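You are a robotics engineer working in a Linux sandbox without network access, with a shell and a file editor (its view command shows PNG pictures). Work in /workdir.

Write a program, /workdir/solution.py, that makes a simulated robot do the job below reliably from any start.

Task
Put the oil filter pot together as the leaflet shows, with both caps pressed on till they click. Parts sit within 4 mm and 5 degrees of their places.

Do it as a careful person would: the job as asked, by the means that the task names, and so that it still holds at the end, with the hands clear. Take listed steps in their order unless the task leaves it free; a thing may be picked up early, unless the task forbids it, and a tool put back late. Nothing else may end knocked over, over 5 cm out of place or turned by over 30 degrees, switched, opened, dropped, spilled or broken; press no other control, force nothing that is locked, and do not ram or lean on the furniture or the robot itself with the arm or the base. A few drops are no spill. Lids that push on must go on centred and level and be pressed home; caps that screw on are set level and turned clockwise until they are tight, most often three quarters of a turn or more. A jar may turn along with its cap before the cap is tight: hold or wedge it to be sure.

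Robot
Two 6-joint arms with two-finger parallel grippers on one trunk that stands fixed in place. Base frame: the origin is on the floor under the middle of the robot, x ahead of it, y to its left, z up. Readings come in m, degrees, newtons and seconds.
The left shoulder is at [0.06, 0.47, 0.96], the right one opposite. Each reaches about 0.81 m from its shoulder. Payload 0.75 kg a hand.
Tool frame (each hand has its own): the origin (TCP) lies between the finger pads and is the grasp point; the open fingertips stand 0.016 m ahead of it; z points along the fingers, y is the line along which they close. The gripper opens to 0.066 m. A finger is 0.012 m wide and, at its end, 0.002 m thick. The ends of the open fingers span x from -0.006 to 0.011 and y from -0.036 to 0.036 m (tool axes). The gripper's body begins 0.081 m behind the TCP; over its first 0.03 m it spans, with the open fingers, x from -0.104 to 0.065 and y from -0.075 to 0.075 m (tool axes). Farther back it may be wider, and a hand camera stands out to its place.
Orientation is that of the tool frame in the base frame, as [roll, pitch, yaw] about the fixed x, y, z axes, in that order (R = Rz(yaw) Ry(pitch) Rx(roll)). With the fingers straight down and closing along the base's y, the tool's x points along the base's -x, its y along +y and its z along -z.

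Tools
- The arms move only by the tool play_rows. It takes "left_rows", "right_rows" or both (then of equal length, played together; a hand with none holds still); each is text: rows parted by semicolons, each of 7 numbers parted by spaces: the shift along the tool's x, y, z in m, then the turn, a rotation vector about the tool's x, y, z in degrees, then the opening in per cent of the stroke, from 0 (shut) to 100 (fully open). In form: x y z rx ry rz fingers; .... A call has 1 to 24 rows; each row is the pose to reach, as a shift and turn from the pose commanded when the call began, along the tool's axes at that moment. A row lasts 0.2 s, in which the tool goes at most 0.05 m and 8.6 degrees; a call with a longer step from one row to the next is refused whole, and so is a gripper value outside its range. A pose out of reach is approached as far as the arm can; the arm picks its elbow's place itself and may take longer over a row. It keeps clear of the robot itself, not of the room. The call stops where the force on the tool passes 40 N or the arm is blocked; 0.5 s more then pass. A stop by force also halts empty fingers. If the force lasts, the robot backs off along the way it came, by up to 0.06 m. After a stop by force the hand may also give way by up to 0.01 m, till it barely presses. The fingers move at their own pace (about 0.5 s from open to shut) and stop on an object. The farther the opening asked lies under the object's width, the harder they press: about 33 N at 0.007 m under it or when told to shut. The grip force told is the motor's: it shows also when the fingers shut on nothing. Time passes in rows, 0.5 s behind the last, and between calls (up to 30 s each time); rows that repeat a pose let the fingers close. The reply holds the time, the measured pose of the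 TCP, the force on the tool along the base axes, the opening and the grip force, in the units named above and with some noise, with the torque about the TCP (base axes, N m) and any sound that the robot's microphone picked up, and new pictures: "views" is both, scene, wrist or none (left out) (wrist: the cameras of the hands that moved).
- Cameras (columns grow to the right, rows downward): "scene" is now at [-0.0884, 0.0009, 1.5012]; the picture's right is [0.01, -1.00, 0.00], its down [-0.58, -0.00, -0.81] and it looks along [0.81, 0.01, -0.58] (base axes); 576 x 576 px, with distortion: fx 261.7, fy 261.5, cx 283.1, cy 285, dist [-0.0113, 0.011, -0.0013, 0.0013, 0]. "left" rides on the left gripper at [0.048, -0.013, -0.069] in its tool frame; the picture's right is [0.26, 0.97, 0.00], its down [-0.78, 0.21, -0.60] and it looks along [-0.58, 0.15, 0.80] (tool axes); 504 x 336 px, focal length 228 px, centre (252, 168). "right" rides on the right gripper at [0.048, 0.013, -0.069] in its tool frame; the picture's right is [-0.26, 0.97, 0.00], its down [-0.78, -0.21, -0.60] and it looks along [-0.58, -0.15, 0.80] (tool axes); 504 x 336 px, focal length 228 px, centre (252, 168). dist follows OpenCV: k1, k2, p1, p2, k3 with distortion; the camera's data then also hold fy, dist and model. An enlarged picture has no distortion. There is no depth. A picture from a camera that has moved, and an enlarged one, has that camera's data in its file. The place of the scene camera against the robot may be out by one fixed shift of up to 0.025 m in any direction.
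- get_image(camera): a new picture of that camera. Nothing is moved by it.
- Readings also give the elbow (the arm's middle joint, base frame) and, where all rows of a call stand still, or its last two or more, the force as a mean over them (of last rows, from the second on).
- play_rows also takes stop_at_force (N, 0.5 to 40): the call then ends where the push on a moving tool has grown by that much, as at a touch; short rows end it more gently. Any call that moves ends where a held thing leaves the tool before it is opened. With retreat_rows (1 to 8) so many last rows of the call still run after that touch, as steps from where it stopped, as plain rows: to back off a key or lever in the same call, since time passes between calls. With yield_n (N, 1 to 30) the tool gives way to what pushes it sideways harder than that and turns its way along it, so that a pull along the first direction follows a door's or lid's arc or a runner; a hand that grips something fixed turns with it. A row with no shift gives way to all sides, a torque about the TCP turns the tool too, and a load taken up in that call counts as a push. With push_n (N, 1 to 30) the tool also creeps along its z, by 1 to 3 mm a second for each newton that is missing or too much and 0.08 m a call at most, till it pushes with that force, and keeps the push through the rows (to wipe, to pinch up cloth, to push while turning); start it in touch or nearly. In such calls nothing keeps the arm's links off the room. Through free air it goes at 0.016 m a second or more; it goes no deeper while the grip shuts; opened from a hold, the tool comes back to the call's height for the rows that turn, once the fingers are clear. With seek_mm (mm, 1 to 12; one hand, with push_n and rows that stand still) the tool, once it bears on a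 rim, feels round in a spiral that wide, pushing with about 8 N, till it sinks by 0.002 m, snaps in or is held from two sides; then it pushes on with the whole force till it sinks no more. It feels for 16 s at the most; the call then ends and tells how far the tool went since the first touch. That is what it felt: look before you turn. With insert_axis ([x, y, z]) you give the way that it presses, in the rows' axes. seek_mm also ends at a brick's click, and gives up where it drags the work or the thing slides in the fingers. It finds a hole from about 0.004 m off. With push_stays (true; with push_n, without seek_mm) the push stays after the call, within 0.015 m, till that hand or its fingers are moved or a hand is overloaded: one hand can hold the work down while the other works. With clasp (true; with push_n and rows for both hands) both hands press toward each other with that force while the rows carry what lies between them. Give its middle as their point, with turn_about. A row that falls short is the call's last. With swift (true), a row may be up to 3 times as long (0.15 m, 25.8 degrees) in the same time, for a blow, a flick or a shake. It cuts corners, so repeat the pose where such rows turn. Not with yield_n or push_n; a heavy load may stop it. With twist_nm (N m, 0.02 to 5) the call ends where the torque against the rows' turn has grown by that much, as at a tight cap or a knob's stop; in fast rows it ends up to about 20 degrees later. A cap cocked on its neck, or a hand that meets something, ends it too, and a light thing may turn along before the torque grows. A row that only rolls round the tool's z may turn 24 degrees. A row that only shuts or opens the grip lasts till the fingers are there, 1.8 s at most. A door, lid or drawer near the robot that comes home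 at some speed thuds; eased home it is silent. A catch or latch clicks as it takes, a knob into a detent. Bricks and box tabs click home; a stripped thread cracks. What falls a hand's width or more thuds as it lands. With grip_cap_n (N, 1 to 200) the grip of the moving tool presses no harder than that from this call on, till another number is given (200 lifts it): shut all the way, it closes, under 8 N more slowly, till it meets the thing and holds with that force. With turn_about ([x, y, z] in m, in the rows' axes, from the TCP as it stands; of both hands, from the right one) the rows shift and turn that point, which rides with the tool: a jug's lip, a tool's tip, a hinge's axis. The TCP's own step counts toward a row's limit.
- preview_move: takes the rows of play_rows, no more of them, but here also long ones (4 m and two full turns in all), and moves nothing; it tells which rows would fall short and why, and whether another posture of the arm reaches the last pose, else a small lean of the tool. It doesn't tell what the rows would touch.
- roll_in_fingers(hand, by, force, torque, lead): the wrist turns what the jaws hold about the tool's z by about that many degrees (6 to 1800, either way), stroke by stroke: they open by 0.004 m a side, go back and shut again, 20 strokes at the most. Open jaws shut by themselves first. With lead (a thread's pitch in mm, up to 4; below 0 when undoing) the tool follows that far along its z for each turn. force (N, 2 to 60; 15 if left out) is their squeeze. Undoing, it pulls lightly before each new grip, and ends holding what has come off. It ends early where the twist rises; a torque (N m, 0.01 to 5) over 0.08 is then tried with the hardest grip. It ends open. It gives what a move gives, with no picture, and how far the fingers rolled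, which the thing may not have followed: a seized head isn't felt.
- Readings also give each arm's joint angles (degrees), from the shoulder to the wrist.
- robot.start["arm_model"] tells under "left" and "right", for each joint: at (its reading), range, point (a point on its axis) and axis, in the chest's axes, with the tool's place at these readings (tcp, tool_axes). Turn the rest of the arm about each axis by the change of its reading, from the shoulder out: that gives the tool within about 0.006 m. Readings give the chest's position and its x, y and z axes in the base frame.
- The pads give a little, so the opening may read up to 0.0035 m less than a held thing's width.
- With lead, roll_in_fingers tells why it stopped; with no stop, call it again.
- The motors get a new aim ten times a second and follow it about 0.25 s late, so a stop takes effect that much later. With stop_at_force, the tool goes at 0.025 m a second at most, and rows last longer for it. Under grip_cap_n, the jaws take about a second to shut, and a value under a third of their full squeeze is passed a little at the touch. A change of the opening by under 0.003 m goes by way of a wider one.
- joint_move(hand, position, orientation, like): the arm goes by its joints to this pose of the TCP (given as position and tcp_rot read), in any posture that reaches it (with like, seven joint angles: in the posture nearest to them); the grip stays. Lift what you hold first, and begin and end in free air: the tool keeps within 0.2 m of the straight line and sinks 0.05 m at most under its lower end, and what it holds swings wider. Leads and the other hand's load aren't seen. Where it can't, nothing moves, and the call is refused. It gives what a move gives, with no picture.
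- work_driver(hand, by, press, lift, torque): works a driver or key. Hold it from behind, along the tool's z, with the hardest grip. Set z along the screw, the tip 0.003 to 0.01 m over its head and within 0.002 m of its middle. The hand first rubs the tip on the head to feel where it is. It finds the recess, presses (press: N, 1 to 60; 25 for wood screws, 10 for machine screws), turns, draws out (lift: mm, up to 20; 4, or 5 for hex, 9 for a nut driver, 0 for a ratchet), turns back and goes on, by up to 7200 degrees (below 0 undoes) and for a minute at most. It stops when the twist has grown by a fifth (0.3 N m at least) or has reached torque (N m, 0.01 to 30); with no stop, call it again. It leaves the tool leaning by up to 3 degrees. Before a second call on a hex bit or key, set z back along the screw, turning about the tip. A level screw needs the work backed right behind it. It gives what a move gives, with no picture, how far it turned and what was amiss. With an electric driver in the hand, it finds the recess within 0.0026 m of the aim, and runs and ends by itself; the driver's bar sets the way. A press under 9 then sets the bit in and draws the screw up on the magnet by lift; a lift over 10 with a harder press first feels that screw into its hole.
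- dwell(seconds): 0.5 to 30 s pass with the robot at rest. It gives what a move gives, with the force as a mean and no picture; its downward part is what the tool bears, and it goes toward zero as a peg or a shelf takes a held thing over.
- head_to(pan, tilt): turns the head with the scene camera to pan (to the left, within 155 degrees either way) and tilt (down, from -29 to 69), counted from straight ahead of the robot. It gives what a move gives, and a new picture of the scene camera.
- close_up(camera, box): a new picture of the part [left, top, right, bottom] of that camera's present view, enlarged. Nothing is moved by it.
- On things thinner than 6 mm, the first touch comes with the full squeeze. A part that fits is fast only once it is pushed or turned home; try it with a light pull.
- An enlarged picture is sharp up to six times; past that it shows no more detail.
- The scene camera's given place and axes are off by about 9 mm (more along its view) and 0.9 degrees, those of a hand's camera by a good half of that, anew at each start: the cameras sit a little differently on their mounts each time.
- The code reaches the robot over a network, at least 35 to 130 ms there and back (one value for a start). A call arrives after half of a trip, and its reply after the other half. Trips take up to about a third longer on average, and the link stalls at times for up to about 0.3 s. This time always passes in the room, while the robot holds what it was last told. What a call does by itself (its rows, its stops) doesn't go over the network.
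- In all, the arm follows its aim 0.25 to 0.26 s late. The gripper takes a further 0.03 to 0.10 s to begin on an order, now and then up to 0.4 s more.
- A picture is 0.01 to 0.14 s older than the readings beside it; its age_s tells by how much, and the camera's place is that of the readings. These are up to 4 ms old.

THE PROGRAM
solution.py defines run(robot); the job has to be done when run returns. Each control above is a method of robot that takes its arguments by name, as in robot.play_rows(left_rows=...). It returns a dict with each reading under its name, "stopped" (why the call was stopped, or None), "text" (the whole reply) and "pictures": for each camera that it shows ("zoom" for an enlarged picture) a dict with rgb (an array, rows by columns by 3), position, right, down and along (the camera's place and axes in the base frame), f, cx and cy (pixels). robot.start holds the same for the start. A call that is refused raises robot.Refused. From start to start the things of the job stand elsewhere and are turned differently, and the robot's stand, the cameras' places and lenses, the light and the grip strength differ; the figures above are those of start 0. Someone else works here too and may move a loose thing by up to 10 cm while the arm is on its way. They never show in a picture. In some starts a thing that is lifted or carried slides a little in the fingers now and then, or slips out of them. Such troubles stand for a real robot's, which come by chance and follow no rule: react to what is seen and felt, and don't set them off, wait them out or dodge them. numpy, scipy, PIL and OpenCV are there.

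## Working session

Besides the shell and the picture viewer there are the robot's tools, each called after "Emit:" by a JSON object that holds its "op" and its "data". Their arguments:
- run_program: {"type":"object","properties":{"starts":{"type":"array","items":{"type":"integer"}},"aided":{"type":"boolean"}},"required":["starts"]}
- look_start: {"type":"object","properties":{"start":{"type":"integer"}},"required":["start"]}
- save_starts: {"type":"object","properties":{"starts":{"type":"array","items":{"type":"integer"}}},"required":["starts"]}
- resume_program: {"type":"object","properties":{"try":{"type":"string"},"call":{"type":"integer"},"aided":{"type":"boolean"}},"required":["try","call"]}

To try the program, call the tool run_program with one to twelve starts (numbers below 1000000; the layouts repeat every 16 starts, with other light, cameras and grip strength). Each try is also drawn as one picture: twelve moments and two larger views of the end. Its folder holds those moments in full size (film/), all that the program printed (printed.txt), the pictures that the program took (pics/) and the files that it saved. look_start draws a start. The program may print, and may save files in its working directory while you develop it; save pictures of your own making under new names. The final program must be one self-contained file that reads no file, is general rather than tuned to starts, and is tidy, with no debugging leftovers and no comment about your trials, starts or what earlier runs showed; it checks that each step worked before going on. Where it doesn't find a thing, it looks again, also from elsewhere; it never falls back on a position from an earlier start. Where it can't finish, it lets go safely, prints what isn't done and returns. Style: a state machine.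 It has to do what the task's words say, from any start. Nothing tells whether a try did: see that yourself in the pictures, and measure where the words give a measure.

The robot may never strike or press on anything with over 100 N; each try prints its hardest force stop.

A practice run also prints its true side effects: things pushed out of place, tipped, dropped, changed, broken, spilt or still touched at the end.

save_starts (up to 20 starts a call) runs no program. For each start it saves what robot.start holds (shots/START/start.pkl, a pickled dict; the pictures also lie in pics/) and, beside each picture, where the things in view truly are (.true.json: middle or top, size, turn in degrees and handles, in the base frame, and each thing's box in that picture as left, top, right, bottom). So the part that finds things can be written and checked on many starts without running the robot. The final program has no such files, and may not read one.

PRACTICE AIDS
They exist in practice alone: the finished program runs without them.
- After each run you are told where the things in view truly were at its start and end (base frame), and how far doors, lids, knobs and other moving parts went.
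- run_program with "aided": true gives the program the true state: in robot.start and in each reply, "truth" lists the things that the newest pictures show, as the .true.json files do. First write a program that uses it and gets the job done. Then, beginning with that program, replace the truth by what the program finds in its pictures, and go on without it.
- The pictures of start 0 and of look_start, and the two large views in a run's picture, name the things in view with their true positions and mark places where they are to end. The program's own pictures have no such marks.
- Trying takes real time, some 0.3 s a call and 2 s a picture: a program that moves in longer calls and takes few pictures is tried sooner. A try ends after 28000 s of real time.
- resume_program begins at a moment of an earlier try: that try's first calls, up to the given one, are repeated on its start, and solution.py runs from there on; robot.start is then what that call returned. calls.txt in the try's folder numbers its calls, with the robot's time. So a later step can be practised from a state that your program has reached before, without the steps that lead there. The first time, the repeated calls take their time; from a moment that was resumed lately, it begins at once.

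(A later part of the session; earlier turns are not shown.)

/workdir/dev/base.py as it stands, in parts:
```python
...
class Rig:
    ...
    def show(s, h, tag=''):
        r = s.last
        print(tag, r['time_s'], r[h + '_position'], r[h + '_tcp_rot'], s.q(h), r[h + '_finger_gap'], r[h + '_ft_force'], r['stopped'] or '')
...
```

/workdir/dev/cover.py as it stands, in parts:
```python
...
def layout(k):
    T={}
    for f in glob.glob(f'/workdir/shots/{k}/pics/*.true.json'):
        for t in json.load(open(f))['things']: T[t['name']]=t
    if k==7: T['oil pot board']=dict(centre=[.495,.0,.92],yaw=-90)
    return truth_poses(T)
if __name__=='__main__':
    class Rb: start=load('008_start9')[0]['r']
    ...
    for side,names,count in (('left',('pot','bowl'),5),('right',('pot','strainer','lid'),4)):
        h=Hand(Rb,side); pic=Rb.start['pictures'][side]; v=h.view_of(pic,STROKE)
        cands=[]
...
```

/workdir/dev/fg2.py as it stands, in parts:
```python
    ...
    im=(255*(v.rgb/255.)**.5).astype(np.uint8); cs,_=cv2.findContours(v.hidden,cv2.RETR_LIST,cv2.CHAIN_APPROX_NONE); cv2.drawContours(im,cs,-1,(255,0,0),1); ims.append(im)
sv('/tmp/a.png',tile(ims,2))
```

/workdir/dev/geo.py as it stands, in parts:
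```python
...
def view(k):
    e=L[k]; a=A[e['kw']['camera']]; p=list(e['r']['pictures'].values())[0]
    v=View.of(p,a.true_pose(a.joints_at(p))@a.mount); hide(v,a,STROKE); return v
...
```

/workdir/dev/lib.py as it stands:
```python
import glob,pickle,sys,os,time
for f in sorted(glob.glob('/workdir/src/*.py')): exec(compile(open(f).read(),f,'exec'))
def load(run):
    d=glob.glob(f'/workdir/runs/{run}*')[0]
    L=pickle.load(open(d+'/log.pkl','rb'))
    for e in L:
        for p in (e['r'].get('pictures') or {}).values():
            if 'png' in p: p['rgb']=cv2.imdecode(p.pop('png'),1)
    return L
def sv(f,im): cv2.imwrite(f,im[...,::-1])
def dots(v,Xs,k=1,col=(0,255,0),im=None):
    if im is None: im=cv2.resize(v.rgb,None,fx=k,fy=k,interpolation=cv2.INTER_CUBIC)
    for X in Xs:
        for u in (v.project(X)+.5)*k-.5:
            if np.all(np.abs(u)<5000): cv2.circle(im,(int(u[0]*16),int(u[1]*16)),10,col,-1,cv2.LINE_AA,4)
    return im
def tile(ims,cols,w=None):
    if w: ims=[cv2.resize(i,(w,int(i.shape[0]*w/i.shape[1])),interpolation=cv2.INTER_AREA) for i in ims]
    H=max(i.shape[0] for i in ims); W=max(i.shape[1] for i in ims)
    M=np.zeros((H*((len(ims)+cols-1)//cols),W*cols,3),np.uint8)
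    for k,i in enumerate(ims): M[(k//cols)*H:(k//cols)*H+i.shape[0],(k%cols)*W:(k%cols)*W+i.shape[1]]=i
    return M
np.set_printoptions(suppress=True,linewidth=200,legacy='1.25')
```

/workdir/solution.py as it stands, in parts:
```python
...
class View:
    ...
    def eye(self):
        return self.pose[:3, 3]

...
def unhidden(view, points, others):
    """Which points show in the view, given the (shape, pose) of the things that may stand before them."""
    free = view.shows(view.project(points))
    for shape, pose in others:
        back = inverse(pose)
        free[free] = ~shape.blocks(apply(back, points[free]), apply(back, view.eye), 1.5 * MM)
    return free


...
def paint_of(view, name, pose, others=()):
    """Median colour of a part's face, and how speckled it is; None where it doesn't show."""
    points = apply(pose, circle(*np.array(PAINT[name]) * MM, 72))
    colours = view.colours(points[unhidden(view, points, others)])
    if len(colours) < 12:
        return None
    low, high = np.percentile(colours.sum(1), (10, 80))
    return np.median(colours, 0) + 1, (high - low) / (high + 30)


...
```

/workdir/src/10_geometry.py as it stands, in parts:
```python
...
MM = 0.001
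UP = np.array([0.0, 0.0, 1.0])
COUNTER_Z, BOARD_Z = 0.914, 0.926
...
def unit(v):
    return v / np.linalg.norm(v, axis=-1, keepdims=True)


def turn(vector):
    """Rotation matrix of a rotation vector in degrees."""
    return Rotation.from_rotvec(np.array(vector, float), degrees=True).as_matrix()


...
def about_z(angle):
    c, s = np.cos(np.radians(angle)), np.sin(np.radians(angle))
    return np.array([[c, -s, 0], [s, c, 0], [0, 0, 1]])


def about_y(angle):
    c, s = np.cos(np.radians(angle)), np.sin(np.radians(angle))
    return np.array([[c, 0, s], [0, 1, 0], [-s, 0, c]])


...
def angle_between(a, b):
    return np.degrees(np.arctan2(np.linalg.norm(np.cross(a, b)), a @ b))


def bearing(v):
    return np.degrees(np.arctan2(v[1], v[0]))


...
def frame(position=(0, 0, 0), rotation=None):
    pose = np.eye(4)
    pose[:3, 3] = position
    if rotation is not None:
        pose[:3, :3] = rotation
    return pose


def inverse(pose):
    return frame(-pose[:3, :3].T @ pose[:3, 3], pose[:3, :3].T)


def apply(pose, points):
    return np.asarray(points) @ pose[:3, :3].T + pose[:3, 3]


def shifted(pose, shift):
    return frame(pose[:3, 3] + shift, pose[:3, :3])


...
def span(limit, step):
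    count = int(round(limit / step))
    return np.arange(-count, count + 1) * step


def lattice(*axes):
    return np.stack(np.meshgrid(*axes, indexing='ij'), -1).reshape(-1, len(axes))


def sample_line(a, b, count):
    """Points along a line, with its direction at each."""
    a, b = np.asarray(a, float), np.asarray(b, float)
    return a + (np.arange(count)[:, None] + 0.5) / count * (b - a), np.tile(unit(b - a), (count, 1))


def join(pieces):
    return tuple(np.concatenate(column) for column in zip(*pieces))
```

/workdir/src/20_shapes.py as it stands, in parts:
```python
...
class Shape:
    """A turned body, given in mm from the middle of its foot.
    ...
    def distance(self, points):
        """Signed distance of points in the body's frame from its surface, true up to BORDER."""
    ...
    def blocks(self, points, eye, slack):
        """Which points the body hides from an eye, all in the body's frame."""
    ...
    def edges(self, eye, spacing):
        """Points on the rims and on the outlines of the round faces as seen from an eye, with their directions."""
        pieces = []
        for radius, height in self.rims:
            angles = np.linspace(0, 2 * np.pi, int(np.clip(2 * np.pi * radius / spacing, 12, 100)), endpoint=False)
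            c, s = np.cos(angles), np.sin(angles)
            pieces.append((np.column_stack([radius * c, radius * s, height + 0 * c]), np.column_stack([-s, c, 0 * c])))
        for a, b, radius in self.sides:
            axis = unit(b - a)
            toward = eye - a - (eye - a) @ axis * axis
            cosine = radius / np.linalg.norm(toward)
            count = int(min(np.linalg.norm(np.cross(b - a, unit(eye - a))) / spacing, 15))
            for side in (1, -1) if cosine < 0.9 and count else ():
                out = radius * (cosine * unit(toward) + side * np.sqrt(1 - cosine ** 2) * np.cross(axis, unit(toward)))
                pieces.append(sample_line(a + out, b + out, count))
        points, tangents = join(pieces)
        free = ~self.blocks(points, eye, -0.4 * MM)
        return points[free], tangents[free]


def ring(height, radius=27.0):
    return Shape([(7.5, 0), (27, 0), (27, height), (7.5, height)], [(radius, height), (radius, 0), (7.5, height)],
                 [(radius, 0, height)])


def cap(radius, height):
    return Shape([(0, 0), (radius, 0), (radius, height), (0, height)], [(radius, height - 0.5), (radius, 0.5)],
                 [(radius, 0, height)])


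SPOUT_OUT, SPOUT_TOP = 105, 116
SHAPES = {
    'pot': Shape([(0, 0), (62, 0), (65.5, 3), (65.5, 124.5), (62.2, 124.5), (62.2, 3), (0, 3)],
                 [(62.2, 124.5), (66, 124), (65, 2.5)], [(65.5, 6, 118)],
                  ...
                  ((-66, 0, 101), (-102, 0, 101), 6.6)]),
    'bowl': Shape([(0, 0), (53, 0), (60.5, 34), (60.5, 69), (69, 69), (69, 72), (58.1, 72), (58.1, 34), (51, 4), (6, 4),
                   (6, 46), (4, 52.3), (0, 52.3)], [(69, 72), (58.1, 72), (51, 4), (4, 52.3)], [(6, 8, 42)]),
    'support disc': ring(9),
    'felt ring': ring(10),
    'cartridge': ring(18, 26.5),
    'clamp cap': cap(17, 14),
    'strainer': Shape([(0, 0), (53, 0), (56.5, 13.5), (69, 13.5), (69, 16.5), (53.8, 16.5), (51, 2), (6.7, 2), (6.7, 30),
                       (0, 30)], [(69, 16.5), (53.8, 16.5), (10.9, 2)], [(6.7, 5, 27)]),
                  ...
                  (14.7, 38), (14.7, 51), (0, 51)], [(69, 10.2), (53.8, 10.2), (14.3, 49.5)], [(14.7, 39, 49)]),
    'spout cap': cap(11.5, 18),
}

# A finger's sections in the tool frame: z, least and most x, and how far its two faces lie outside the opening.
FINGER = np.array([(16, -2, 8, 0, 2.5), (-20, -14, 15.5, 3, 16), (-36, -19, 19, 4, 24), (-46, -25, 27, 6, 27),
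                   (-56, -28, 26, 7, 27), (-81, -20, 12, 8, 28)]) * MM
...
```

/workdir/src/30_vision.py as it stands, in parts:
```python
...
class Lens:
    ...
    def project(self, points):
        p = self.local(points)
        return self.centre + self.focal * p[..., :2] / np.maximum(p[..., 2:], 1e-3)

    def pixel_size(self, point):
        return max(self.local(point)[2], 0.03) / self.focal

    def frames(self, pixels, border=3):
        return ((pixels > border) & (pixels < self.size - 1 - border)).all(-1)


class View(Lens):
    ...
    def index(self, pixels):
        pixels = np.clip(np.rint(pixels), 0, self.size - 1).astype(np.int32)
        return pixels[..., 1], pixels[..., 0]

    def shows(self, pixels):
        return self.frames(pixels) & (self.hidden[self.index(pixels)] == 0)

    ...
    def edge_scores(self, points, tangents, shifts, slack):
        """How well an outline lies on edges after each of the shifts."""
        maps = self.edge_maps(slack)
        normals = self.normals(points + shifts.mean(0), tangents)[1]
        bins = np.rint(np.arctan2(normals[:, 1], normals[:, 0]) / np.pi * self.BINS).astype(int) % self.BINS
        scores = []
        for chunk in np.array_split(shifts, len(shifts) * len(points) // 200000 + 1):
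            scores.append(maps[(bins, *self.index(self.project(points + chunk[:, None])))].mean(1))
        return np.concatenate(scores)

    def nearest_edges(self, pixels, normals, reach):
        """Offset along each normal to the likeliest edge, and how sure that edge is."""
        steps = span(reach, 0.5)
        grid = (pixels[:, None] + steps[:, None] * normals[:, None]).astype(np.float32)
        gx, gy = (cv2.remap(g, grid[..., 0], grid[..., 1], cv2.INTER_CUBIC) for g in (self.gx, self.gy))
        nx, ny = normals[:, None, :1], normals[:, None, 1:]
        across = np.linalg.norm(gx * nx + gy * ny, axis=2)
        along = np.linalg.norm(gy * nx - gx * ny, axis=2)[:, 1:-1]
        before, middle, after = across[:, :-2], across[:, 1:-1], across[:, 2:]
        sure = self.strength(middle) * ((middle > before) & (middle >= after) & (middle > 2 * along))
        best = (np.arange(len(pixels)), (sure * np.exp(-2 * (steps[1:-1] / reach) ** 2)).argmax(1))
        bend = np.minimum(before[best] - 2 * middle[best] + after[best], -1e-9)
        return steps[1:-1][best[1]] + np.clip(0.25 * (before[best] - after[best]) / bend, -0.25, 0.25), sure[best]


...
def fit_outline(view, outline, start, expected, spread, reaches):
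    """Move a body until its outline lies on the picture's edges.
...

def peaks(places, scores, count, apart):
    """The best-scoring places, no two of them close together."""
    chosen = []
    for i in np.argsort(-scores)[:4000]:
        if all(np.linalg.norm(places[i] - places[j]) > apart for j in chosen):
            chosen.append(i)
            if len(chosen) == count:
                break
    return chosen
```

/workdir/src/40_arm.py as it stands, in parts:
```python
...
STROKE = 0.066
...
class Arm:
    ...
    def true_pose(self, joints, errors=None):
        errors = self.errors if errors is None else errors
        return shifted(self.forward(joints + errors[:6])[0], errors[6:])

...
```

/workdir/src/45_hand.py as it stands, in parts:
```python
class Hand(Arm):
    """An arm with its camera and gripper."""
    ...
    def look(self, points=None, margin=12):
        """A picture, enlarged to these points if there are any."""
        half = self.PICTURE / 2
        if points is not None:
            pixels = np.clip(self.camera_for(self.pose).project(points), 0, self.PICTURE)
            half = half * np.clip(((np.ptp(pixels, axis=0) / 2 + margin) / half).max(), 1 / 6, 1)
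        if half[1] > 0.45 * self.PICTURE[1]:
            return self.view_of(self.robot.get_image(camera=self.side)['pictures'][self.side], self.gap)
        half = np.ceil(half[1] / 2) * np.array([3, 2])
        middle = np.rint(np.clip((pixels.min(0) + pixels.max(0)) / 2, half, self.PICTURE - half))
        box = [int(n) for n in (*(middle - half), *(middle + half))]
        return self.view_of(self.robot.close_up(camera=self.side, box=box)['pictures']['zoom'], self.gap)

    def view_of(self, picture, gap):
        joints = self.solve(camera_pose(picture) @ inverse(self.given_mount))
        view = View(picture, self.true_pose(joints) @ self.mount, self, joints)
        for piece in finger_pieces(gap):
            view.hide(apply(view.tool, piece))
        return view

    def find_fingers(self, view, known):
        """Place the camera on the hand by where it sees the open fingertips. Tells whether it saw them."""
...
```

```bash
cd /workdir && cat > src/50_finding.py <<'EOF'


# ---------------------------------------------------------------- finding things in pictures

BOARD_HALF = np.array([0.1, 0.47])
WORK_AREA = np.array([(0.22, -0.56), (0.74, 0.72)])
SIGHT = 0.5
LARGE = ('pot', 'bowl', 'strainer', 'lid')
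SMALL = ('support disc', 'felt ring', 'cartridge', 'clamp cap', 'spout cap')
# A circle on each part, as radius and height in mm, that shows its colour.
PAINT = {'pot': (67.5, 85), 'bowl': (63.5, 72.5), 'strainer': (61.5, 17), 'lid': (61.5, 11), 'support disc': (21.5, 9.5),
         'felt ring': (18, 10.5), 'cartridge': (17, 18.5), 'clamp cap': (10, 14.5), 'spout cap': (6, 18.5)}


def circle(radius, height, count):
    angles = np.linspace(0, 2 * np.pi, count, endpoint=False)
    return np.column_stack([radius * np.cos(angles), radius * np.sin(angles), np.full(count, height)])


def unhidden(view, points, others):
    """Which points show in the view, given the (shape, pose) of the things that may stand before them."""
    free = view.shows(view.project(points))
    for shape, pose in others:
        back = inverse(pose)
        free[free] = ~shape.blocks(apply(back, points[free]), apply(back, view.eye), 1.5 * MM)
    return free


def visible_outline(view, shape, others=()):
    def outline(pose):
        points, tangents = shape.edges(apply(inverse(pose), view.eye), 4 * view.pixel_size(pose[:3, 3]))
        free = unhidden(view, apply(pose, points), others)
        return points[free], tangents[free], free.mean() if len(free) else 0.0
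    return outline


def settle_on_edges(view, shape, start, expected, spread, others=(), reach=4):
    reaches = [r for r in (14, 10, 7, 5, 4, 3) if r <= reach] + [2, 2]
    return fit_outline(view, visible_outline(view, shape, others), start, expected, spread, reaches)


def paint_of(view, name, pose, others=()):
    """Median colour of a part's face, and how speckled it is; None where it doesn't show."""
    local = circle(*np.array(PAINT[name]) * MM, 72)
    points = apply(pose, local[~SHAPES[name].blocks(local, apply(inverse(pose), view.eye), -0.4 * MM)])
    colours = view.colours(points[unhidden(view, points, others)])
    if len(colours) < 8:
        return None
    low, high = np.percentile(colours.sum(1), (10, 80))
    return np.median(colours, 0) + 1, (high - low) / (high + 30)


def sweep(view, shape, feet, rotation, slack):
    """Score a shape's outline at each of these places. Gives the places that are in sight, and their scores."""
    tops = feet + rotation[:, 2] * shape.height
    feet = feet[view.frames(view.project(tops), -10) & (np.linalg.norm(tops - view.eye, axis=1) < SIGHT)]
    tiles = np.floor(feet[:, :2] / 0.07) @ [1000, 1]
    scores = np.zeros(len(feet))
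    for tile in np.unique(tiles):
        middle = feet[tiles == tile].mean(0)
        points, tangents = shape.edges(rotation.T @ (view.eye - middle), 3 * view.pixel_size(middle))
        keep = np.linspace(0, len(points) - 1, min(len(points), 56)).astype(int)
        scores[tiles == tile] = view.edge_scores(points[keep] @ rotation.T, tangents[keep] @ rotation.T,
                                                 feet[tiles == tile], slack)
    return feet, scores


def work_area(step, heights):
    return lattice(*[np.arange(low, high, step) for low, high in WORK_AREA.T], heights)


def is_red(colour):
    return colour[0] > 0.9 * (colour[1] + colour[2])


def rough_sightings(view, name):
    """Where a large part may stand in a view whose camera pose isn't calibrated yet."""
    shape = BODIES[name]
    feet, scores = sweep(view, shape, work_area(0.006, BOARD_Z + span(0.036, 0.012)), np.eye(3), 2)
    found = []
    for i in peaks(feet[:, :2], scores, 5, 0.015):
        fit = settle_on_edges(view, shape, frame(feet[i]), frame(feet[i]), [0.02] * 3 + [6, 6, 1], reach=7)
        paint = paint_of(view, name, fit.pose) if fit.support > 0.55 and fit.seen > 0.5 else None
        if paint and is_red(paint[0]) == (name in ('pot', 'lid')) and abs(fit.pose[2, 3] - BOARD_Z) < 0.04 \
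                and angle_between(fit.pose[:3, 2], UP) < 11:
            found.append(Sighting(view, name, fit))
    return found


class Sighting:
    """A part as one picture shows it. It keeps its place before the camera when the arm is calibrated anew."""

    def __init__(self, view, name, fit):
        self.view, self.name, self.fit = view, name, fit
        self.before_camera = inverse(view.pose) @ fit.pose
        self.score = fit.support * np.sqrt(fit.seen)

    @property
    def pose(self):
        return self.view.pose @ self.before_camera


def calibrate(hands, stands):
    """Find the errors of the joint readings by which each part stands level on the board in all of its sightings.

    stands holds a list of sightings for each part. Gives the parts' places.
    """
    arm_noise = np.diag(np.array([1.5 * MM] * 3 + [0.5] * 2) ** 2)
    whiten = {s: np.linalg.cholesky(np.linalg.inv(s.fit.covariance[:5, :5] + arm_noise)).T for g in stands for s in g}
    spread = np.tile([2.5] * 6 + [4 * MM] * 3, len(hands))

    def misfits(x):
        errors = dict(zip(hands, (x[:len(spread)] * spread).reshape(-1, 9)))
        rows = [x[:len(spread)]]
        for group, place in zip(stands, x[len(spread):].reshape(-1, 2)):
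            for s in group:
                hand = s.view.hand
                pose = hand.true_pose(s.view.joints, errors[hand]) @ hand.mount @ s.before_camera
                off = whiten[s] @ np.r_[pose[:3, 3] - (*place, BOARD_Z), np.degrees([-pose[1, 2], pose[0, 2]])]
                rows.append(off / (1 + off @ off / 12) ** 0.25)
        return np.concatenate(rows)

    start = np.r_[np.concatenate([hand.errors for hand in hands]) / spread,
                  np.ravel([group[0].pose[:2, 3] for group in stands])]
    x = least_squares(misfits, start, x_scale='jac', max_nfev=15).x
    for hand, errors in zip(hands, (x[:len(spread)] * spread).reshape(-1, 9)):
        hand.errors = errors
    return [np.array([*place, BOARD_Z]) for place in x[len(spread):].reshape(-1, 2)]
EOF
python3 - <<'EOF'
s=open('/workdir/src/20_shapes.py').read()
a=s.index("    'pot': Shape("); b=s.index("    'bowl': Shape(")
s=s[:a]+'''    'pot': Shape(*POT_BODY, [((66, 0, 22), (SPOUT_OUT, 0, 55), 7), ((SPOUT_OUT, 0, 55), (SPOUT_OUT, 0, SPOUT_TOP - 6), 7),
                             ((-66, 0, 30), (-104, 0, 35), 6.6), ((-108.5, 0, 40), (-108.5, 0, 93), 6.6),
                             ((-66, 0, 101), (-102, 0, 101), 6.6)]),
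'''+s[b:]
s=s.replace("SHAPES = {\n","""POT_BODY = ([(0, 0), (62, 0), (65.5, 3), (65.5, 124.5), (62.2, 124.5), (62.2, 3), (0, 3)],
            [(62.2, 124.5), (66, 124), (65, 2.5)], [(65.5, 6, 118)])
SHAPES = {
""")
s=s.replace("    'spout cap': cap(11.5, 18),\n}\n","    'spout cap': cap(11.5, 18),\n}\n# The shapes without what depends on their turn.\nBODIES = {**SHAPES, 'pot': Shape(*POT_BODY)}\n")
open('/workdir/src/20_shapes.py','w').write(s)
EOF
cd dev; cat > s3.py <<'EOF'
from cover import *
def pic(e): return list(e['r']['pictures'].values())[0]
def dataset(run):
    L=load(run)
    class R: start=L[0]['r']
    A={h:Hand(R,h) for h in ('left','right')}
    for h,a in A.items():
        for i,e in enumerate([e for e in L if e['tag']=='fingers' and e['kw'].get('camera')==h]): a.find_fingers(a.view_of(pic(e),STROKE),i>0)
    V=[A[e['kw']['camera']].view_of(pic(e),STROKE) for e in L if e['tag']=='survey' and e['name']=='get_image']
    k=int(glob.glob(f'/workdir/runs/{run}*')[0].split('start')[1])
    return A,V,layout(k%16)
if __name__=='__main__':
  for run in sys.argv[1:]:
    A,V,T=dataset(run); t0=time.time()
    S=[s for v in V for n in LARGE for s in rough_sightings(v,n)]
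    print(run,time.time()-t0)
    for n in LARGE:
        print(n,[(V.index(s.view),round(s.score,2),int(np.linalg.norm(s.pose[:3,3]-T[n][:3,3])*1000)) for s in S if s.name==n])
    stands=[]
    for n in LARGE:
        g={}
        for s in sorted(S,key=lambda s:s.score):
            if s.name==n and np.linalg.norm(s.pose[:3,3]-T[n][:3,3])<.05: g[s.view]=s
        stands.append(list(g.values()))
    t0=time.time(); P=calibrate(list(A.values()),stands); print(time.time()-t0)
    for v in V: v.pose=v.hand.true_pose(v.joints)@v.hand.mount
    for a in A.values(): print(a.errors[:6].round(1),(a.errors[6:]*1000).round(1))
    for n,p,g in zip(LARGE,P,stands):
        print(n,((p-T[n][:3,3])*1000).round(1),[(*((s.pose[:3,3]-p)*1000).round().astype(int),round(angle_between(s.pose[:3,2],UP),1)) for s in g])
EOF
python3 s3.py 008_start0 008_start9 008_start10 008_start13
```

```text
008_start0 23.49378752708435
pot [(1, 0.72, 35), (1, 0.72, 35), (1, 0.72, 35), (1, 0.61, 41), (3, 0.75, 31), (3, 0.75, 31), (3, 0.75, 31), (3, 0.74, 31), (8, 0.48, 5), (8, 0.48, 5), (8, 0.47, 5), (8, 0.51, 6), (9, 0.52, 7), (9, 0.52, 8), (11, 0.62, 5), (11, 0.57, 6)]
bowl [(0, 0.81, 27), (0, 0.56, 49), (0, 0.59, 27), (1, 0.79, 7), (4, 0.69, 9), (6, 0.74, 11), (11, 0.57, 109)]
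strainer [(7, 0.71, 4), (7, 0.71, 4), (8, 0.82, 6), (8, 0.51, 46), (8, 0.55, 15), (8, 0.53, 39), (10, 0.86, 3)]
lid [(7, 0.66, 3), (8, 0.61, 10), (8, 0.61, 10), (10, 0.65, 6), (10, 0.64, 6)]
0.40291547775268555
[-0.5  0.2 -0.1  0.2  3.  -2.8] [ 0.1  0.1 -0.9]
[-0.2 -0.4  0.5  1.5 -0.9  1. ] [-0.1 -0.1  0.8]
pot [-3.7  4.   0. ] [(0, 0, -2, 2.0), (2, 0, 0, 1.4), (-1, -1, 1, 0.3), (1, 3, 2, 1.2), (-1, -2, 1, 0.1)]
bowl [-10.1   4.1   0. ] [(2, 1, 0, 0.3), (-1, 2, -1, 0.7), (-3, -1, -2, 1.0), (1, -1, 0, 0.4)]
strainer [-1.2  5.3  0. ] [(0, 0, -1, 0.0), (-1, 0, 1, 0.5), (1, 0, 1, 0.7)]
lid [-0.9  6.3  0. ] [(1, -1, -1, 0.9), (2, -2, -2, 1.4), (0, 0, -1, 0.8)]
008_start9 35.389538049697876
pot [(1, 0.48, 13), (2, 0.65, 13), (2, 0.56, 12), (3, 0.64, 13), (3, 0.62, 13), (3, 0.62, 13), (9, 0.7, 11), (9, 0.7, 11), (9, 0.7, 11), (9, 0.7, 11), (9, 0.7, 11), (11, 0.48, 4)]
bowl [(0, 0.75, 17), (0, 0.75, 17), (0, 0.49, 20), (2, 0.51, 33), (2, 0.51, 43), (4, 0.8, 13), (6, 0.61, 14)]
strainer [(2, 0.59, 22), (2, 0.65, 14), (2, 0.51, 25), (7, 0.6, 10), (8, 0.89, 4), (9, 0.89, 4)]
lid [(7, 0.76, 4), (8, 0.64, 11), (10, 0.73, 7), (10, 0.73, 7)]
0.3447914123535156
[-1.  -0.4  0.9  2.9  0.6 -0.1] [0.1 1.8 1. ]
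[ 0.2  0.1  0.   1.  -0.3  2.7] [-0.1 -1.8 -0.2]
pot [-4.7  0.9  0. ] [(0, 0, 0, 0.6), (0, -1, -2, 1.0), (0, 0, 1, 0.2), (-1, 0, -1, 0.6), (1, 1, -2, 1.8)]
bowl [-6.6  0.2  0. ] [(-1, -1, 1, 0.2), (-14, -22, 12, 1.8), (0, 1, -1, 0.7), (1, 1, 0, 0.5)]
strainer [-3.2  1.4  0. ] [(0, 1, 3, 0.5), (-1, 0, 0, 0.6), (0, 0, 1, 0.8), (0, 0, 1, 0.7)]
lid [-1.3  0.9  0. ] [(1, 0, -2, 1.0), (0, 0, 0, 1.1), (0, 0, 0, 0.3)]
008_start10 34.953511476516724
pot [(1, 0.66, 27), (1, 0.67, 27), (2, 0.55, 23), (2, 0.52, 22), (2, 0.56, 23), (3, 0.69, 25), (3, 0.7, 24), (3, 0.69, 25), (3, 0.62, 24), (9, 0.63, 13), (9, 0.63, 13), (9, 0.63, 13), (9, 0.63, 13), (11, 0.66, 11), (11, 0.67, 11), (11, 0.67, 11), (11, 0.66, 11), (11, 0.67, 11)]
bowl [(0, 0.83, 28), (4, 0.76, 19), (4, 0.76, 19), (4, 0.54, 24), (4, 0.49, 26), (4, 0.51, 25)]
strainer [(5, 0.48, 24), (5, 0.45, 26), (6, 0.51, 652), (8, 0.87, 13), (8, 0.61, 16), (9, 0.9, 11), (9, 0.67, 11), (11, 0.85, 11)]
lid [(7, 0.69, 16), (8, 0.67, 12), (10, 0.76, 11)]
0.4614603519439697
[-1.6 -0.4  0.3  4.6 -0.3 -1.2] [ 0.4  1.  -0.9]
[ 1.   0.4 -0.6 -2.5 -0.3  0.2] [-0.4 -1.  -0.5]
pot [-0.8 -1.7  0. ] [(-1, 0, 0, 0.5), (1, -1, 0, 0.5), (1, 0, 1, 0.4), (1, 0, 0, 0.3), (0, 0, 0, 0.1)]
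bowl [-2.  -2.6  0. ] [(-1, -1, 0, 0.7), (1, 1, 0, 0.8)]
strainer [ 0.4 -0.2  0. ] [(0, 0, 0, 0.5), (0, -1, -1, 0.4), (0, 0, 1, 0.4), (0, 0, 0, 0.1)]
lid [ 0.4 -0.7  0. ] [(0, 0, 0, 0.8), (0, 0, -1, 0.1), (0, 0, 0, 0.3)]
008_start13 31.33796262741089
pot [(1, 0.61, 3), (1, 0.61, 3), (1, 0.6, 3), (2, 0.59, 6), (2, 0.58, 7), (3, 0.63, 3), (3, 0.63, 3), (3, 0.63, 4), (9, 0.61, 47), (9, 0.61, 47), (9, 0.55, 41), (9, 0.51, 56), (11, 0.64, 27), (11, 0.64, 27), (11, 0.64, 27)]
bowl [(0, 0.81, 3), (0, 0.81, 3), (4, 0.84, 3), (6, 0.69, 2)]
strainer [(5, 0.76, 7), (5, 0.76, 7), (5, 0.76, 7), (8, 0.9, 28), (8, 0.6, 25), (9, 0.91, 27), (11, 0.9, 16)]
lid [(7, 0.55, 33), (7, 0.69, 35), (7, 0.55, 34), (10, 0.69, 19)]
0.3442709445953369
[ 0.2 -0.3  0.4 -0.5  0.3 -1.6] [-0.3  0.4 -1. ]
[-1.4 -0.2  0.2  4.   1.8 -4.9] [ 0.3 -0.4 -0.4]
pot [-6.3  1.4  0. ] [(1, -1, -1, 0.8), (-2, -1, 2, 0.8), (0, 0, -1, 0.2), (2, 1, 0, 0.2), (-1, 0, 0, 0.5)]
bowl [-3.2  0.2  0. ] [(0, 1, 1, 0.4), (0, 0, -1, 0.4), (0, 0, 0, 0.1)]
strainer [-6.7  1.9  0. ] [(-1, 2, 0, 0.7), (0, 0, 0, 0.5), (0, 0, 1, 0.3), (0, -1, 1, 0.1)]
lid [-7.   3.6  0. ] [(-1, 0, -1, 0.3), (1, 0, 1, 0.6)]
```

```bash
cd /workdir && python3 - <<'EOF'
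s=open('src/30_vision.py').read()
a=s.index("        scores = []\n        for chunk in"); b=s.index("    def nearest_edges")
s=s[:a]+'''        offsets = (bins * maps[0].size).astype(np.int32)
        points, scores = self.local(points).astype(np.float32), []
        for chunk in np.array_split((shifts @ self.pose[:3, :3]).astype(np.float32), len(shifts) // 500 + 1):
            scale = np.float32(self.focal) / np.maximum(points[:, 2] + chunk[:, 2:], np.float32(1e-3))
            u, v = (np.clip((points[:, k] + chunk[:, k, None]) * scale + np.float32(self.centre[k] + 0.5),
                            0, float(self.size[k] - 1)).astype(np.int32) for k in (0, 1))
            scores.append(maps.take(offsets + v * int(self.size[0]) + u).mean(1))
        return np.concatenate(scores)

'''+s[b:]
a=s.index("def peaks")
s=s[:a]+'''def peaks(places, scores, count, apart):
    """The best-scoring places, no two of them close together."""
    chosen, left = [], np.argsort(-scores)[:20000]
    while len(left) and len(chosen) < count:
        chosen.append(left[0])
        left = left[np.linalg.norm(places[left] - places[left[0]], axis=1) > apart]
    return chosen
'''
open('src/30_vision.py','w').write(s)
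s=open('src/50_finding.py').read()
s=s.replace('''def rough_sightings(view, name):
    """Where a large part may stand in a view whose camera pose isn't calibrated yet."""
    shape = BODIES[name]
    feet, scores = sweep(view, shape, work_area(0.006, BOARD_Z + span(0.036, 0.012)), np.eye(3), 2)
    found = []
    for i in peaks(feet[:, :2], scores, 5, 0.015):
''','''def rough_sightings(view, name):
    """Where a large part may stand in a view whose camera pose isn't calibrated yet."""
    shape = BODIES[name]
    feet, scores = sweep(view, shape, work_area(0.006, BOARD_Z + span(0.036, 0.012)), np.eye(3), 2)
    found = []
    for i in peaks(feet[:, :2], scores, 4, 0.02):
        if scores[i] < 0.2:
            break
''')
open('src/50_finding.py','w').write(s)
EOF
cat > src/55_scene.py <<'EOF'


# ---------------------------------------------------------------- the scene

class Scene:
    """What is known of the board and of the parts, and the means to find it out."""

    def __init__(self, hands):
        self.hands = hands
        self.poses = {}
        self.board = None

    def others(self, *names):
        return [(SHAPES[name], pose) for name, pose in self.poses.items() if name not in names]

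    def place(self, name):
        return self.poses[name][:3, 3]

    # -- the first survey

    def find_large(self, views):
        """Find the large parts, and calibrate the arms on them. Gives the names of those that weren't seen."""
        rough = [s for view in views for name in LARGE for s in rough_sightings(view, name)]
        stands = {}
        while rough:
            def company(seed):
                near = [s for s in rough if s.name == seed.name and level_distance(s.pose, seed.pose) < 0.06]
                return list({s.view: s for s in sorted(near, key=lambda s: s.score)}.values())[::-1]
            group = max(map(company, rough), key=lambda group: sum(s.score ** 3 for s in group))
            stands[group[0].name] = group
            rough = [s for s in rough if s.name not in stands and level_distance(s.pose, group[0].pose) > 0.1]
        for reach in (7, 4, None):
            stands = {name: group for name, group in stands.items() if group}
            places = calibrate(self.hands, list(stands.values()))
            self.poses = {name: frame(place) for name, place in zip(stands, places)}
            for view in views:
                view.pose = view.hand.true_pose(view.joints) @ view.hand.mount
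            if reach:
                stands = {name: self.sightings(views, name, reach) for name in stands}
        return [name for name in LARGE if name not in self.poses]

    def sightings(self, views, name, reach):
        found, pose = [], self.poses[name]
        others = [(BODIES[other], p) for other, p in self.poses.items() if other != name]
        for view in views:
            if np.linalg.norm(pose[:3, 3] - view.eye) < SIGHT + 0.05:
                fit = settle_on_edges(view, BODIES[name], pose, pose, [0.02] * 3 + [6, 6, 1], others, reach)
                if fit.support > 0.55 and fit.seen > 0.45:
                    found.append(Sighting(view, name, fit))
        return found

    def find_spout(self, views):
        """Turn the pot's model until spout and handle lie where the pictures show them."""
        shape, angles = SHAPES['pot'], np.arange(0, 360, 2)
        spout, handle = (sample_line(a, b, 8)[0] for a, b, _ in shape.tubes[1::2])
        scores = np.zeros(len(angles))
        for view in views:
            for k, angle in enumerate(angles if np.linalg.norm(self.place('pot') - view.eye) < SIGHT + 0.05 else ()):
                pose = frame(self.place('pot'), about_z(angle))
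                eye = apply(inverse(pose), view.eye)
                points, tangents = join(side_lines(shape.tubes, eye, 0.006))
                free = ~BODIES['pot'].blocks(points, eye, 0) & view.shows(view.project(apply(pose, points)))
                if free.any():
                    scores[k] += free.mean() * view.edge_scores(apply(pose, points[free]), tangents[free] @ pose[:3, :3].T,
                                                                np.zeros((1, 3)), 1)[0]
                for line, sign in ((spout, 1), (handle, -1)):
                    colours = view.colours(apply(pose, line[~BODIES['pot'].blocks(line, eye, 0)]))
                    scores[k] += 0.02 * sign * np.sum(is_red(colours.T))
        self.poses['pot'] = frame(self.place('pot'), about_z(angles[scores.argmax()]))
        return scores

    def find_board(self, views):
        """Lay the board's rectangle where it is brighter inside than just outside, on both sides."""
        cell, best = 0.0025, -np.inf
        across, along = span(0.25, cell), span(0.75, 4 * cell)
        wide, long, strip = int(2 * BOARD_HALF[0] / cell), int(2 * BOARD_HALF[1] / 4 / cell), 6
        for yaw in span(3, 0.5):
            origin = frame((*self.place('pot')[:2], BOARD_Z), about_z(yaw))
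            light = top_view(views, apply(origin, lattice(across, along, [0]))).reshape(len(across), -1)
            sides, ends = steps_in(light, strip), steps_in(light.T, 3).T
            sides = cv2.boxFilter(sides, -1, (long, 1), normalize=False)
            ends = cv2.boxFilter(ends, -1, (1, wide), normalize=False) / 4
            near, far = np.roll(sides, wide // 2, 0), -np.roll(sides, -wide // 2, 0)
            scores = near + far + 2 * np.minimum(near, far) + 2 * (np.roll(ends, long // 2, 1) - np.roll(ends, -long // 2, 1))
            scores[np.abs(across) > 0.1] = scores[:, np.abs(along) > 0.2] = -np.inf
            if scores.max() > best:
                i, j = np.unravel_index(scores.argmax(), scores.shape)
                best, self.board = scores.max(), origin @ frame((across[i], along[j], 0))

    # -- the small parts

    def resting_places(self, shape, step):
        """All the ways a part can lie, as (rotation, feet): flat on board or counter, or aslant on the board's edge."""
        feet = work_area(step, [BOARD_Z])
        out = (np.abs(apply(inverse(self.board), feet)[:, :2]) - BOARD_HALF).max(1)
        ways = [(np.eye(3), np.vstack([feet[out < 0.006],
                                       feet[out > shape.radius - 0.008] - UP * (BOARD_Z - COUNTER_Z)]))]
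        for side in (1, -1) if shape.radius < 0.05 else ():
            for tilt in (15, 20, 26, 33, 41):
                angle = np.radians(tilt)
                out = (BOARD_Z - COUNTER_Z) / np.tan(angle) - shape.radius * np.cos(angle)
                if -0.004 < out < shape.radius:
                    feet = lattice(side * (BOARD_HALF[0] + out + span(0.007, step)), span(BOARD_HALF[1], step),
                                   [COUNTER_Z - BOARD_Z + shape.radius * np.sin(angle)])
                    ways.append((self.board[:3, :3] @ about_y(side * tilt), apply(self.board, feet)))
        return ways

    def board_colour(self, view):
        points = apply(self.board, lattice(span(0.085, 0.017), span(0.45, 0.015), [0]))
        colours = view.colours(points[unhidden(view, points, self.others())])
        return np.median(colours, 0) + 1 if len(colours) > 30 else None

    def candidates(self, view, name, count=5):
        """Outline fits of a part anywhere in a view."""
        shape, others = SHAPES[name], self.others(name)
        poses, scores = [], []
        for rotation, feet in self.resting_places(shape, 0.003):
            for other, pose in others:
                feet = feet[other.distance(apply(inverse(pose), feet + UP * 0.01)) > 0.5 * shape.radius]
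            feet, score = sweep(view, shape, feet, rotation, 1)
            best = peaks(feet, score, count, shape.radius / 2)
            poses += [frame(feet[i], rotation) for i in best]
            scores += list(score[best])
        if not poses:
            return []
        best = peaks(np.array(poses)[:, :3, 3], np.array(scores), count, 0.003)
        return [settle_on_edges(view, shape, poses[i], poses[i], [0.004, 0.004, 0.002, 3, 3, 1], others, 3) for i in best]


def level_distance(a, b):
    return np.linalg.norm(a[:2, 3] - b[:2, 3])


def top_view(views, points):
    """The mean logarithm of the brightness with which the views show these points; nan where none does."""
    total, count = np.zeros(len(points)), np.zeros(len(points))
    for view in views:
        pixels = view.project(points)
        shown = view.shows(pixels) & (np.linalg.norm(points - view.eye, axis=1) < SIGHT + 0.1)
        total[shown] += np.log(view.rgb[view.index(pixels[shown])][:, 1] + 20.0)
        count += shown
    return np.where(count > 0, total / np.maximum(count, 1), np.nan)


def steps_in(light, strip):
    """How much brighter the strip after each row is than the strip before it."""
    rise = sum(np.roll(light, -k, 0) - np.roll(light, k, 0) for k in range(1, strip + 1)) / strip
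    return np.clip(np.nan_to_num(rise), -0.6, 0.6)
EOF
python3 - <<'EOF'
s=open('/workdir/src/20_shapes.py').read()
a=s.index("        for a, b, radius in self.sides:"); b=s.index("        free = ~self.blocks(points, eye, -0.4")
s=s[:a]+"        points, tangents = join(pieces + side_lines(self.sides, eye, spacing))\n"+s[b:]
s=s.replace("def ring(",'''def side_lines(cylinders, eye, spacing):
    """Points and directions along the straight outlines of cylinders, as seen from an eye."""
    pieces = [(np.zeros((0, 3)), np.zeros((0, 3)))]
    for a, b, radius in cylinders:
        axis = unit(b - a)
        toward = eye - a - (eye - a) @ axis * axis
        cosine = radius / np.linalg.norm(toward)
        count = int(min(np.linalg.norm(np.cross(b - a, unit(eye - a))) / spacing, 15))
        for side in (1, -1) if cosine < 0.9 and count else ():
            out = radius * (cosine * unit(toward) + side * np.sqrt(1 - cosine ** 2) * np.cross(axis, unit(toward)))
            pieces.append(sample_line(a + out, b + out, count))
    return pieces


def ring(''')
open('/workdir/src/20_shapes.py','w').write(s)
EOF
cd dev; cat > s4.py <<'EOF'
from s3 import *
for run in sys.argv[1:]:
    A,V,T=dataset(run); t0=time.time(); S=Scene(list(A.values()))
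    print(run,S.find_large(V),'%.1f'%(time.time()-t0)); t0=time.time()
    sc=S.find_spout(V); print(' spout',round(bearing(S.poses['pot'][:3,0])),round(bearing(T['pot'][:3,0])),sc.max().round(2),np.roll(sc,-sc.argmax())[10:-10].max().round(2),'%.1f'%(time.time()-t0)); t0=time.time()
    S.find_board(V); print(' board',((S.board-T['board'])[:3,3]*1000).round(),round(bearing(S.board[:3,0]),1),round(bearing(T['board'][:3,0]),1),'%.1f'%(time.time()-t0)); t0=time.time()
    print(' ',[(n,((S.place(n)-T[n][:3,3])*1000).round()[:2]) for n in LARGE])
    VL=[v for v in V if v.hand.side=='left']
    W=np.median([c for c in map(S.board_colour,VL) if c is not None],0); print(W)
    for n in SMALL:
        print(' ',n,'tilt',round(angle_between(T[n][:3,2],UP)),T[n][:3,3].round(3))
        for k,v in enumerate(VL):
            row=[]
            for f in sorted(S.candidates(v,n),key=lambda f:-f.support*f.seen**.5):
                d=np.linalg.norm(f.pose[:3,3]-T[n][:3,3]); p=paint_of(v,n,f.pose,S.others())
                which=[m for m in SMALL if np.linalg.norm(f.pose[:3,3]-T[m][:3,3])<.025]
                if p and (f.support>.6 or d<.012) and f.seen>.4 and not any(np.linalg.norm(f.pose[:3,3]-q)<.01 for q,_ in row) and (not which or which==[n]): row.append((f.pose[:3,3],'%s%.2f/%.1f t%d %s %.2f'%('*%d '%(d*1000) if d<.025 else '',f.support,f.seen,angle_between(f.pose[:3,2],UP),(p[0]/W).round(2),p[1])))
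            if row: print('     ',k,' | '.join(r for _,r in row))
    print('%.1f'%(time.time()-t0))
EOF
python3 s4.py 008_start0 008_start10
```

```text
008_start0 [] 16.9
 spout 90 90 1.92 0.59 4.6
 board [-6.  4.  0.] 0.5 0.0 0.6
  [('pot', array([-4.,  4.])), ('bowl', array([-10.,   4.])), ('strainer', array([-1.,  5.])), ('lid', array([-1.,  6.]))]
[153. 128. 100.]
  support disc tilt 0 [0.463 0.207 0.926]
      1 *7 0.76/1.0 t1 [0.84 0.98 1.2 ] 0.83
      2 *8 0.83/1.0 t1 [0.63 0.73 0.9 ] 0.86
      3 *7 0.87/1.0 t1 [0.66 0.74 0.89] 0.95
      6 *11 0.86/1.0 t1 [0.67 0.75 0.9 ] 0.89
  felt ring tilt 18 [0.605 0.266 0.922]
      2 *9 0.81/1.0 t17 [1.37 1.56 1.82] 0.02
      3 *8 0.86/1.0 t18 [1.42 1.61 1.84] 0.03
      5 *8 0.87/1.0 t18 [1.45 1.64 1.89] 0.03
  cartridge tilt 0 [0.426 0.288 0.926]
      1 *7 0.72/1.0 t0 [0.46 0.52 0.67] 0.04
      2 *8 0.78/1.0 t0 [0.4  0.46 0.58] 0.04
      3 *7 0.79/1.0 t2 [0.46 0.52 0.66] 0.03
      6 *11 0.90/1.0 t0 [0.38 0.44 0.55] 0.03
  clamp cap tilt 0 [0.622 0.096 0.914]
      1 *4 0.75/1.0 t1 [1.54 1.01 0.3 ] 0.04
      2 *7 0.85/1.0 t1 [1.52 1.   0.26] 0.03
      5 *6 0.94/1.0 t0 [1.65 1.09 0.3 ] 0.03
  spout cap tilt 0 [0.383 0.111 0.914]
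      1 *4 0.57/0.9 t1 [0.35 0.38 0.44] 0.19
      2 *6 0.80/1.0 t1 [0.37 0.4  0.48] 0.13
      3 *6 0.59/1.0 t0 [0.46 0.51 0.61] 0.17
      6 0.65/1.0 t5 [1.67 1.84 2.12] 0.07
8.2
008_start10 [] 15.7
 spout 90 90 1.62 0.57 4.5
 board [ -0. -12.   0.] -0.5 0.0 0.7
  [('pot', array([-0., -2.])), ('bowl', array([-1., -3.])), ('strainer', array([ 1., -1.])), ('lid', array([ 1., -1.]))]
[169. 144. 120.]
  support disc tilt 0 [0.553 0.272 0.926]
      1 *3 0.75/0.9 t1 [0.6  0.68 0.8 ] 0.69
      2 *3 0.69/1.0 t3 [0.75 0.85 0.98] 0.56
      3 *3 0.86/1.0 t0 [0.69 0.8  0.96] 0.66
      5 *1 0.82/1.0 t1 [0.67 0.75 0.89] 0.73
      6 *4 0.83/0.8 t0 [0.58 0.67 0.83] 0.74
  felt ring tilt 0 [0.493 0.355 0.926]
      1 *3 0.80/1.0 t0 [1.42 1.64 1.91] 0.02
      4 *3 0.82/0.8 t1 [1.51 1.78 2.11] 0.01
      6 *3 0.74/1.0 t0 [1.31 1.5  1.73] 0.03
  cartridge tilt 0 [0.399 0.269 0.926]
      0 *3 0.64/1.0 t2 [0.42 0.48 0.6 ] 0.06
      1 *3 0.63/1.0 t1 [0.43 0.5  0.63] 0.05
      2 *2 0.65/1.0 t1 [0.38 0.43 0.54] 0.07
      3 *3 0.69/1.0 t1 [0.47 0.53 0.68] 0.04
      6 *6 0.81/0.8 t1 [0.36 0.41 0.52] 0.06
  clamp cap tilt 38 [0.387 0.092 0.924]
      1 *1 0.90/0.6 t38 [1.51 1.18 0.54] 0.02
      2 *2 0.81/1.0 t39 [1.51 1.46 0.97] 0.07
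      3 *4 0.93/1.0 t36 [1.51 1.35 0.72] 0.03
  spout cap tilt 0 [0.612 0.122 0.914]
8.9
```

```bash
cd /workdir/dev; cat > s5.py <<'EOF'
from s3 import *
ims=[]
for run in sys.argv[2:]:
    A,V,T=dataset(run); S=Scene(list(A.values())); S.find_large(V); S.find_spout(V); S.find_board(V); n=sys.argv[1]
    pickle.dump((A,V,T,S),open(f'/tmp/{run}.pkl','wb')) if 0 else 0
    for v in V:
        P=shifted(T[n],S.place('pot')-T['pot'][:3,3]); u=v.project(P[:3,3]+UP*.009)
        if not v.shows(u[None])[0] or np.linalg.norm(P[:3,3]-v.eye)>.55: continue
        f=settle_on_edges(v,SHAPES[n],P,P,[.004,.004,.002,3,3,1],S.others(),4)
        im=dots(v,[apply(f.pose,visible_outline(v,SHAPES[n],S.others())(f.pose)[0])],5); im=np.pad(im,((150,150),(150,150),(0,0))); x,y=(u*5).astype(int)
        im=(255*(im[y:y+300,x:x+300]/255)**.7).astype(np.uint8); cv2.putText(im,'%s %.2f %.2f g%.4f'%(run[9:],f.support,f.seen,v.grain),(5,20),0,.6,(255,255,0),2); ims.append(im)
sv('/tmp/a.png',tile(ims,6))
EOF
python3 s5.py 'spout cap' 008_start10 008_start9 008_start0
```

```text
(no output)
```

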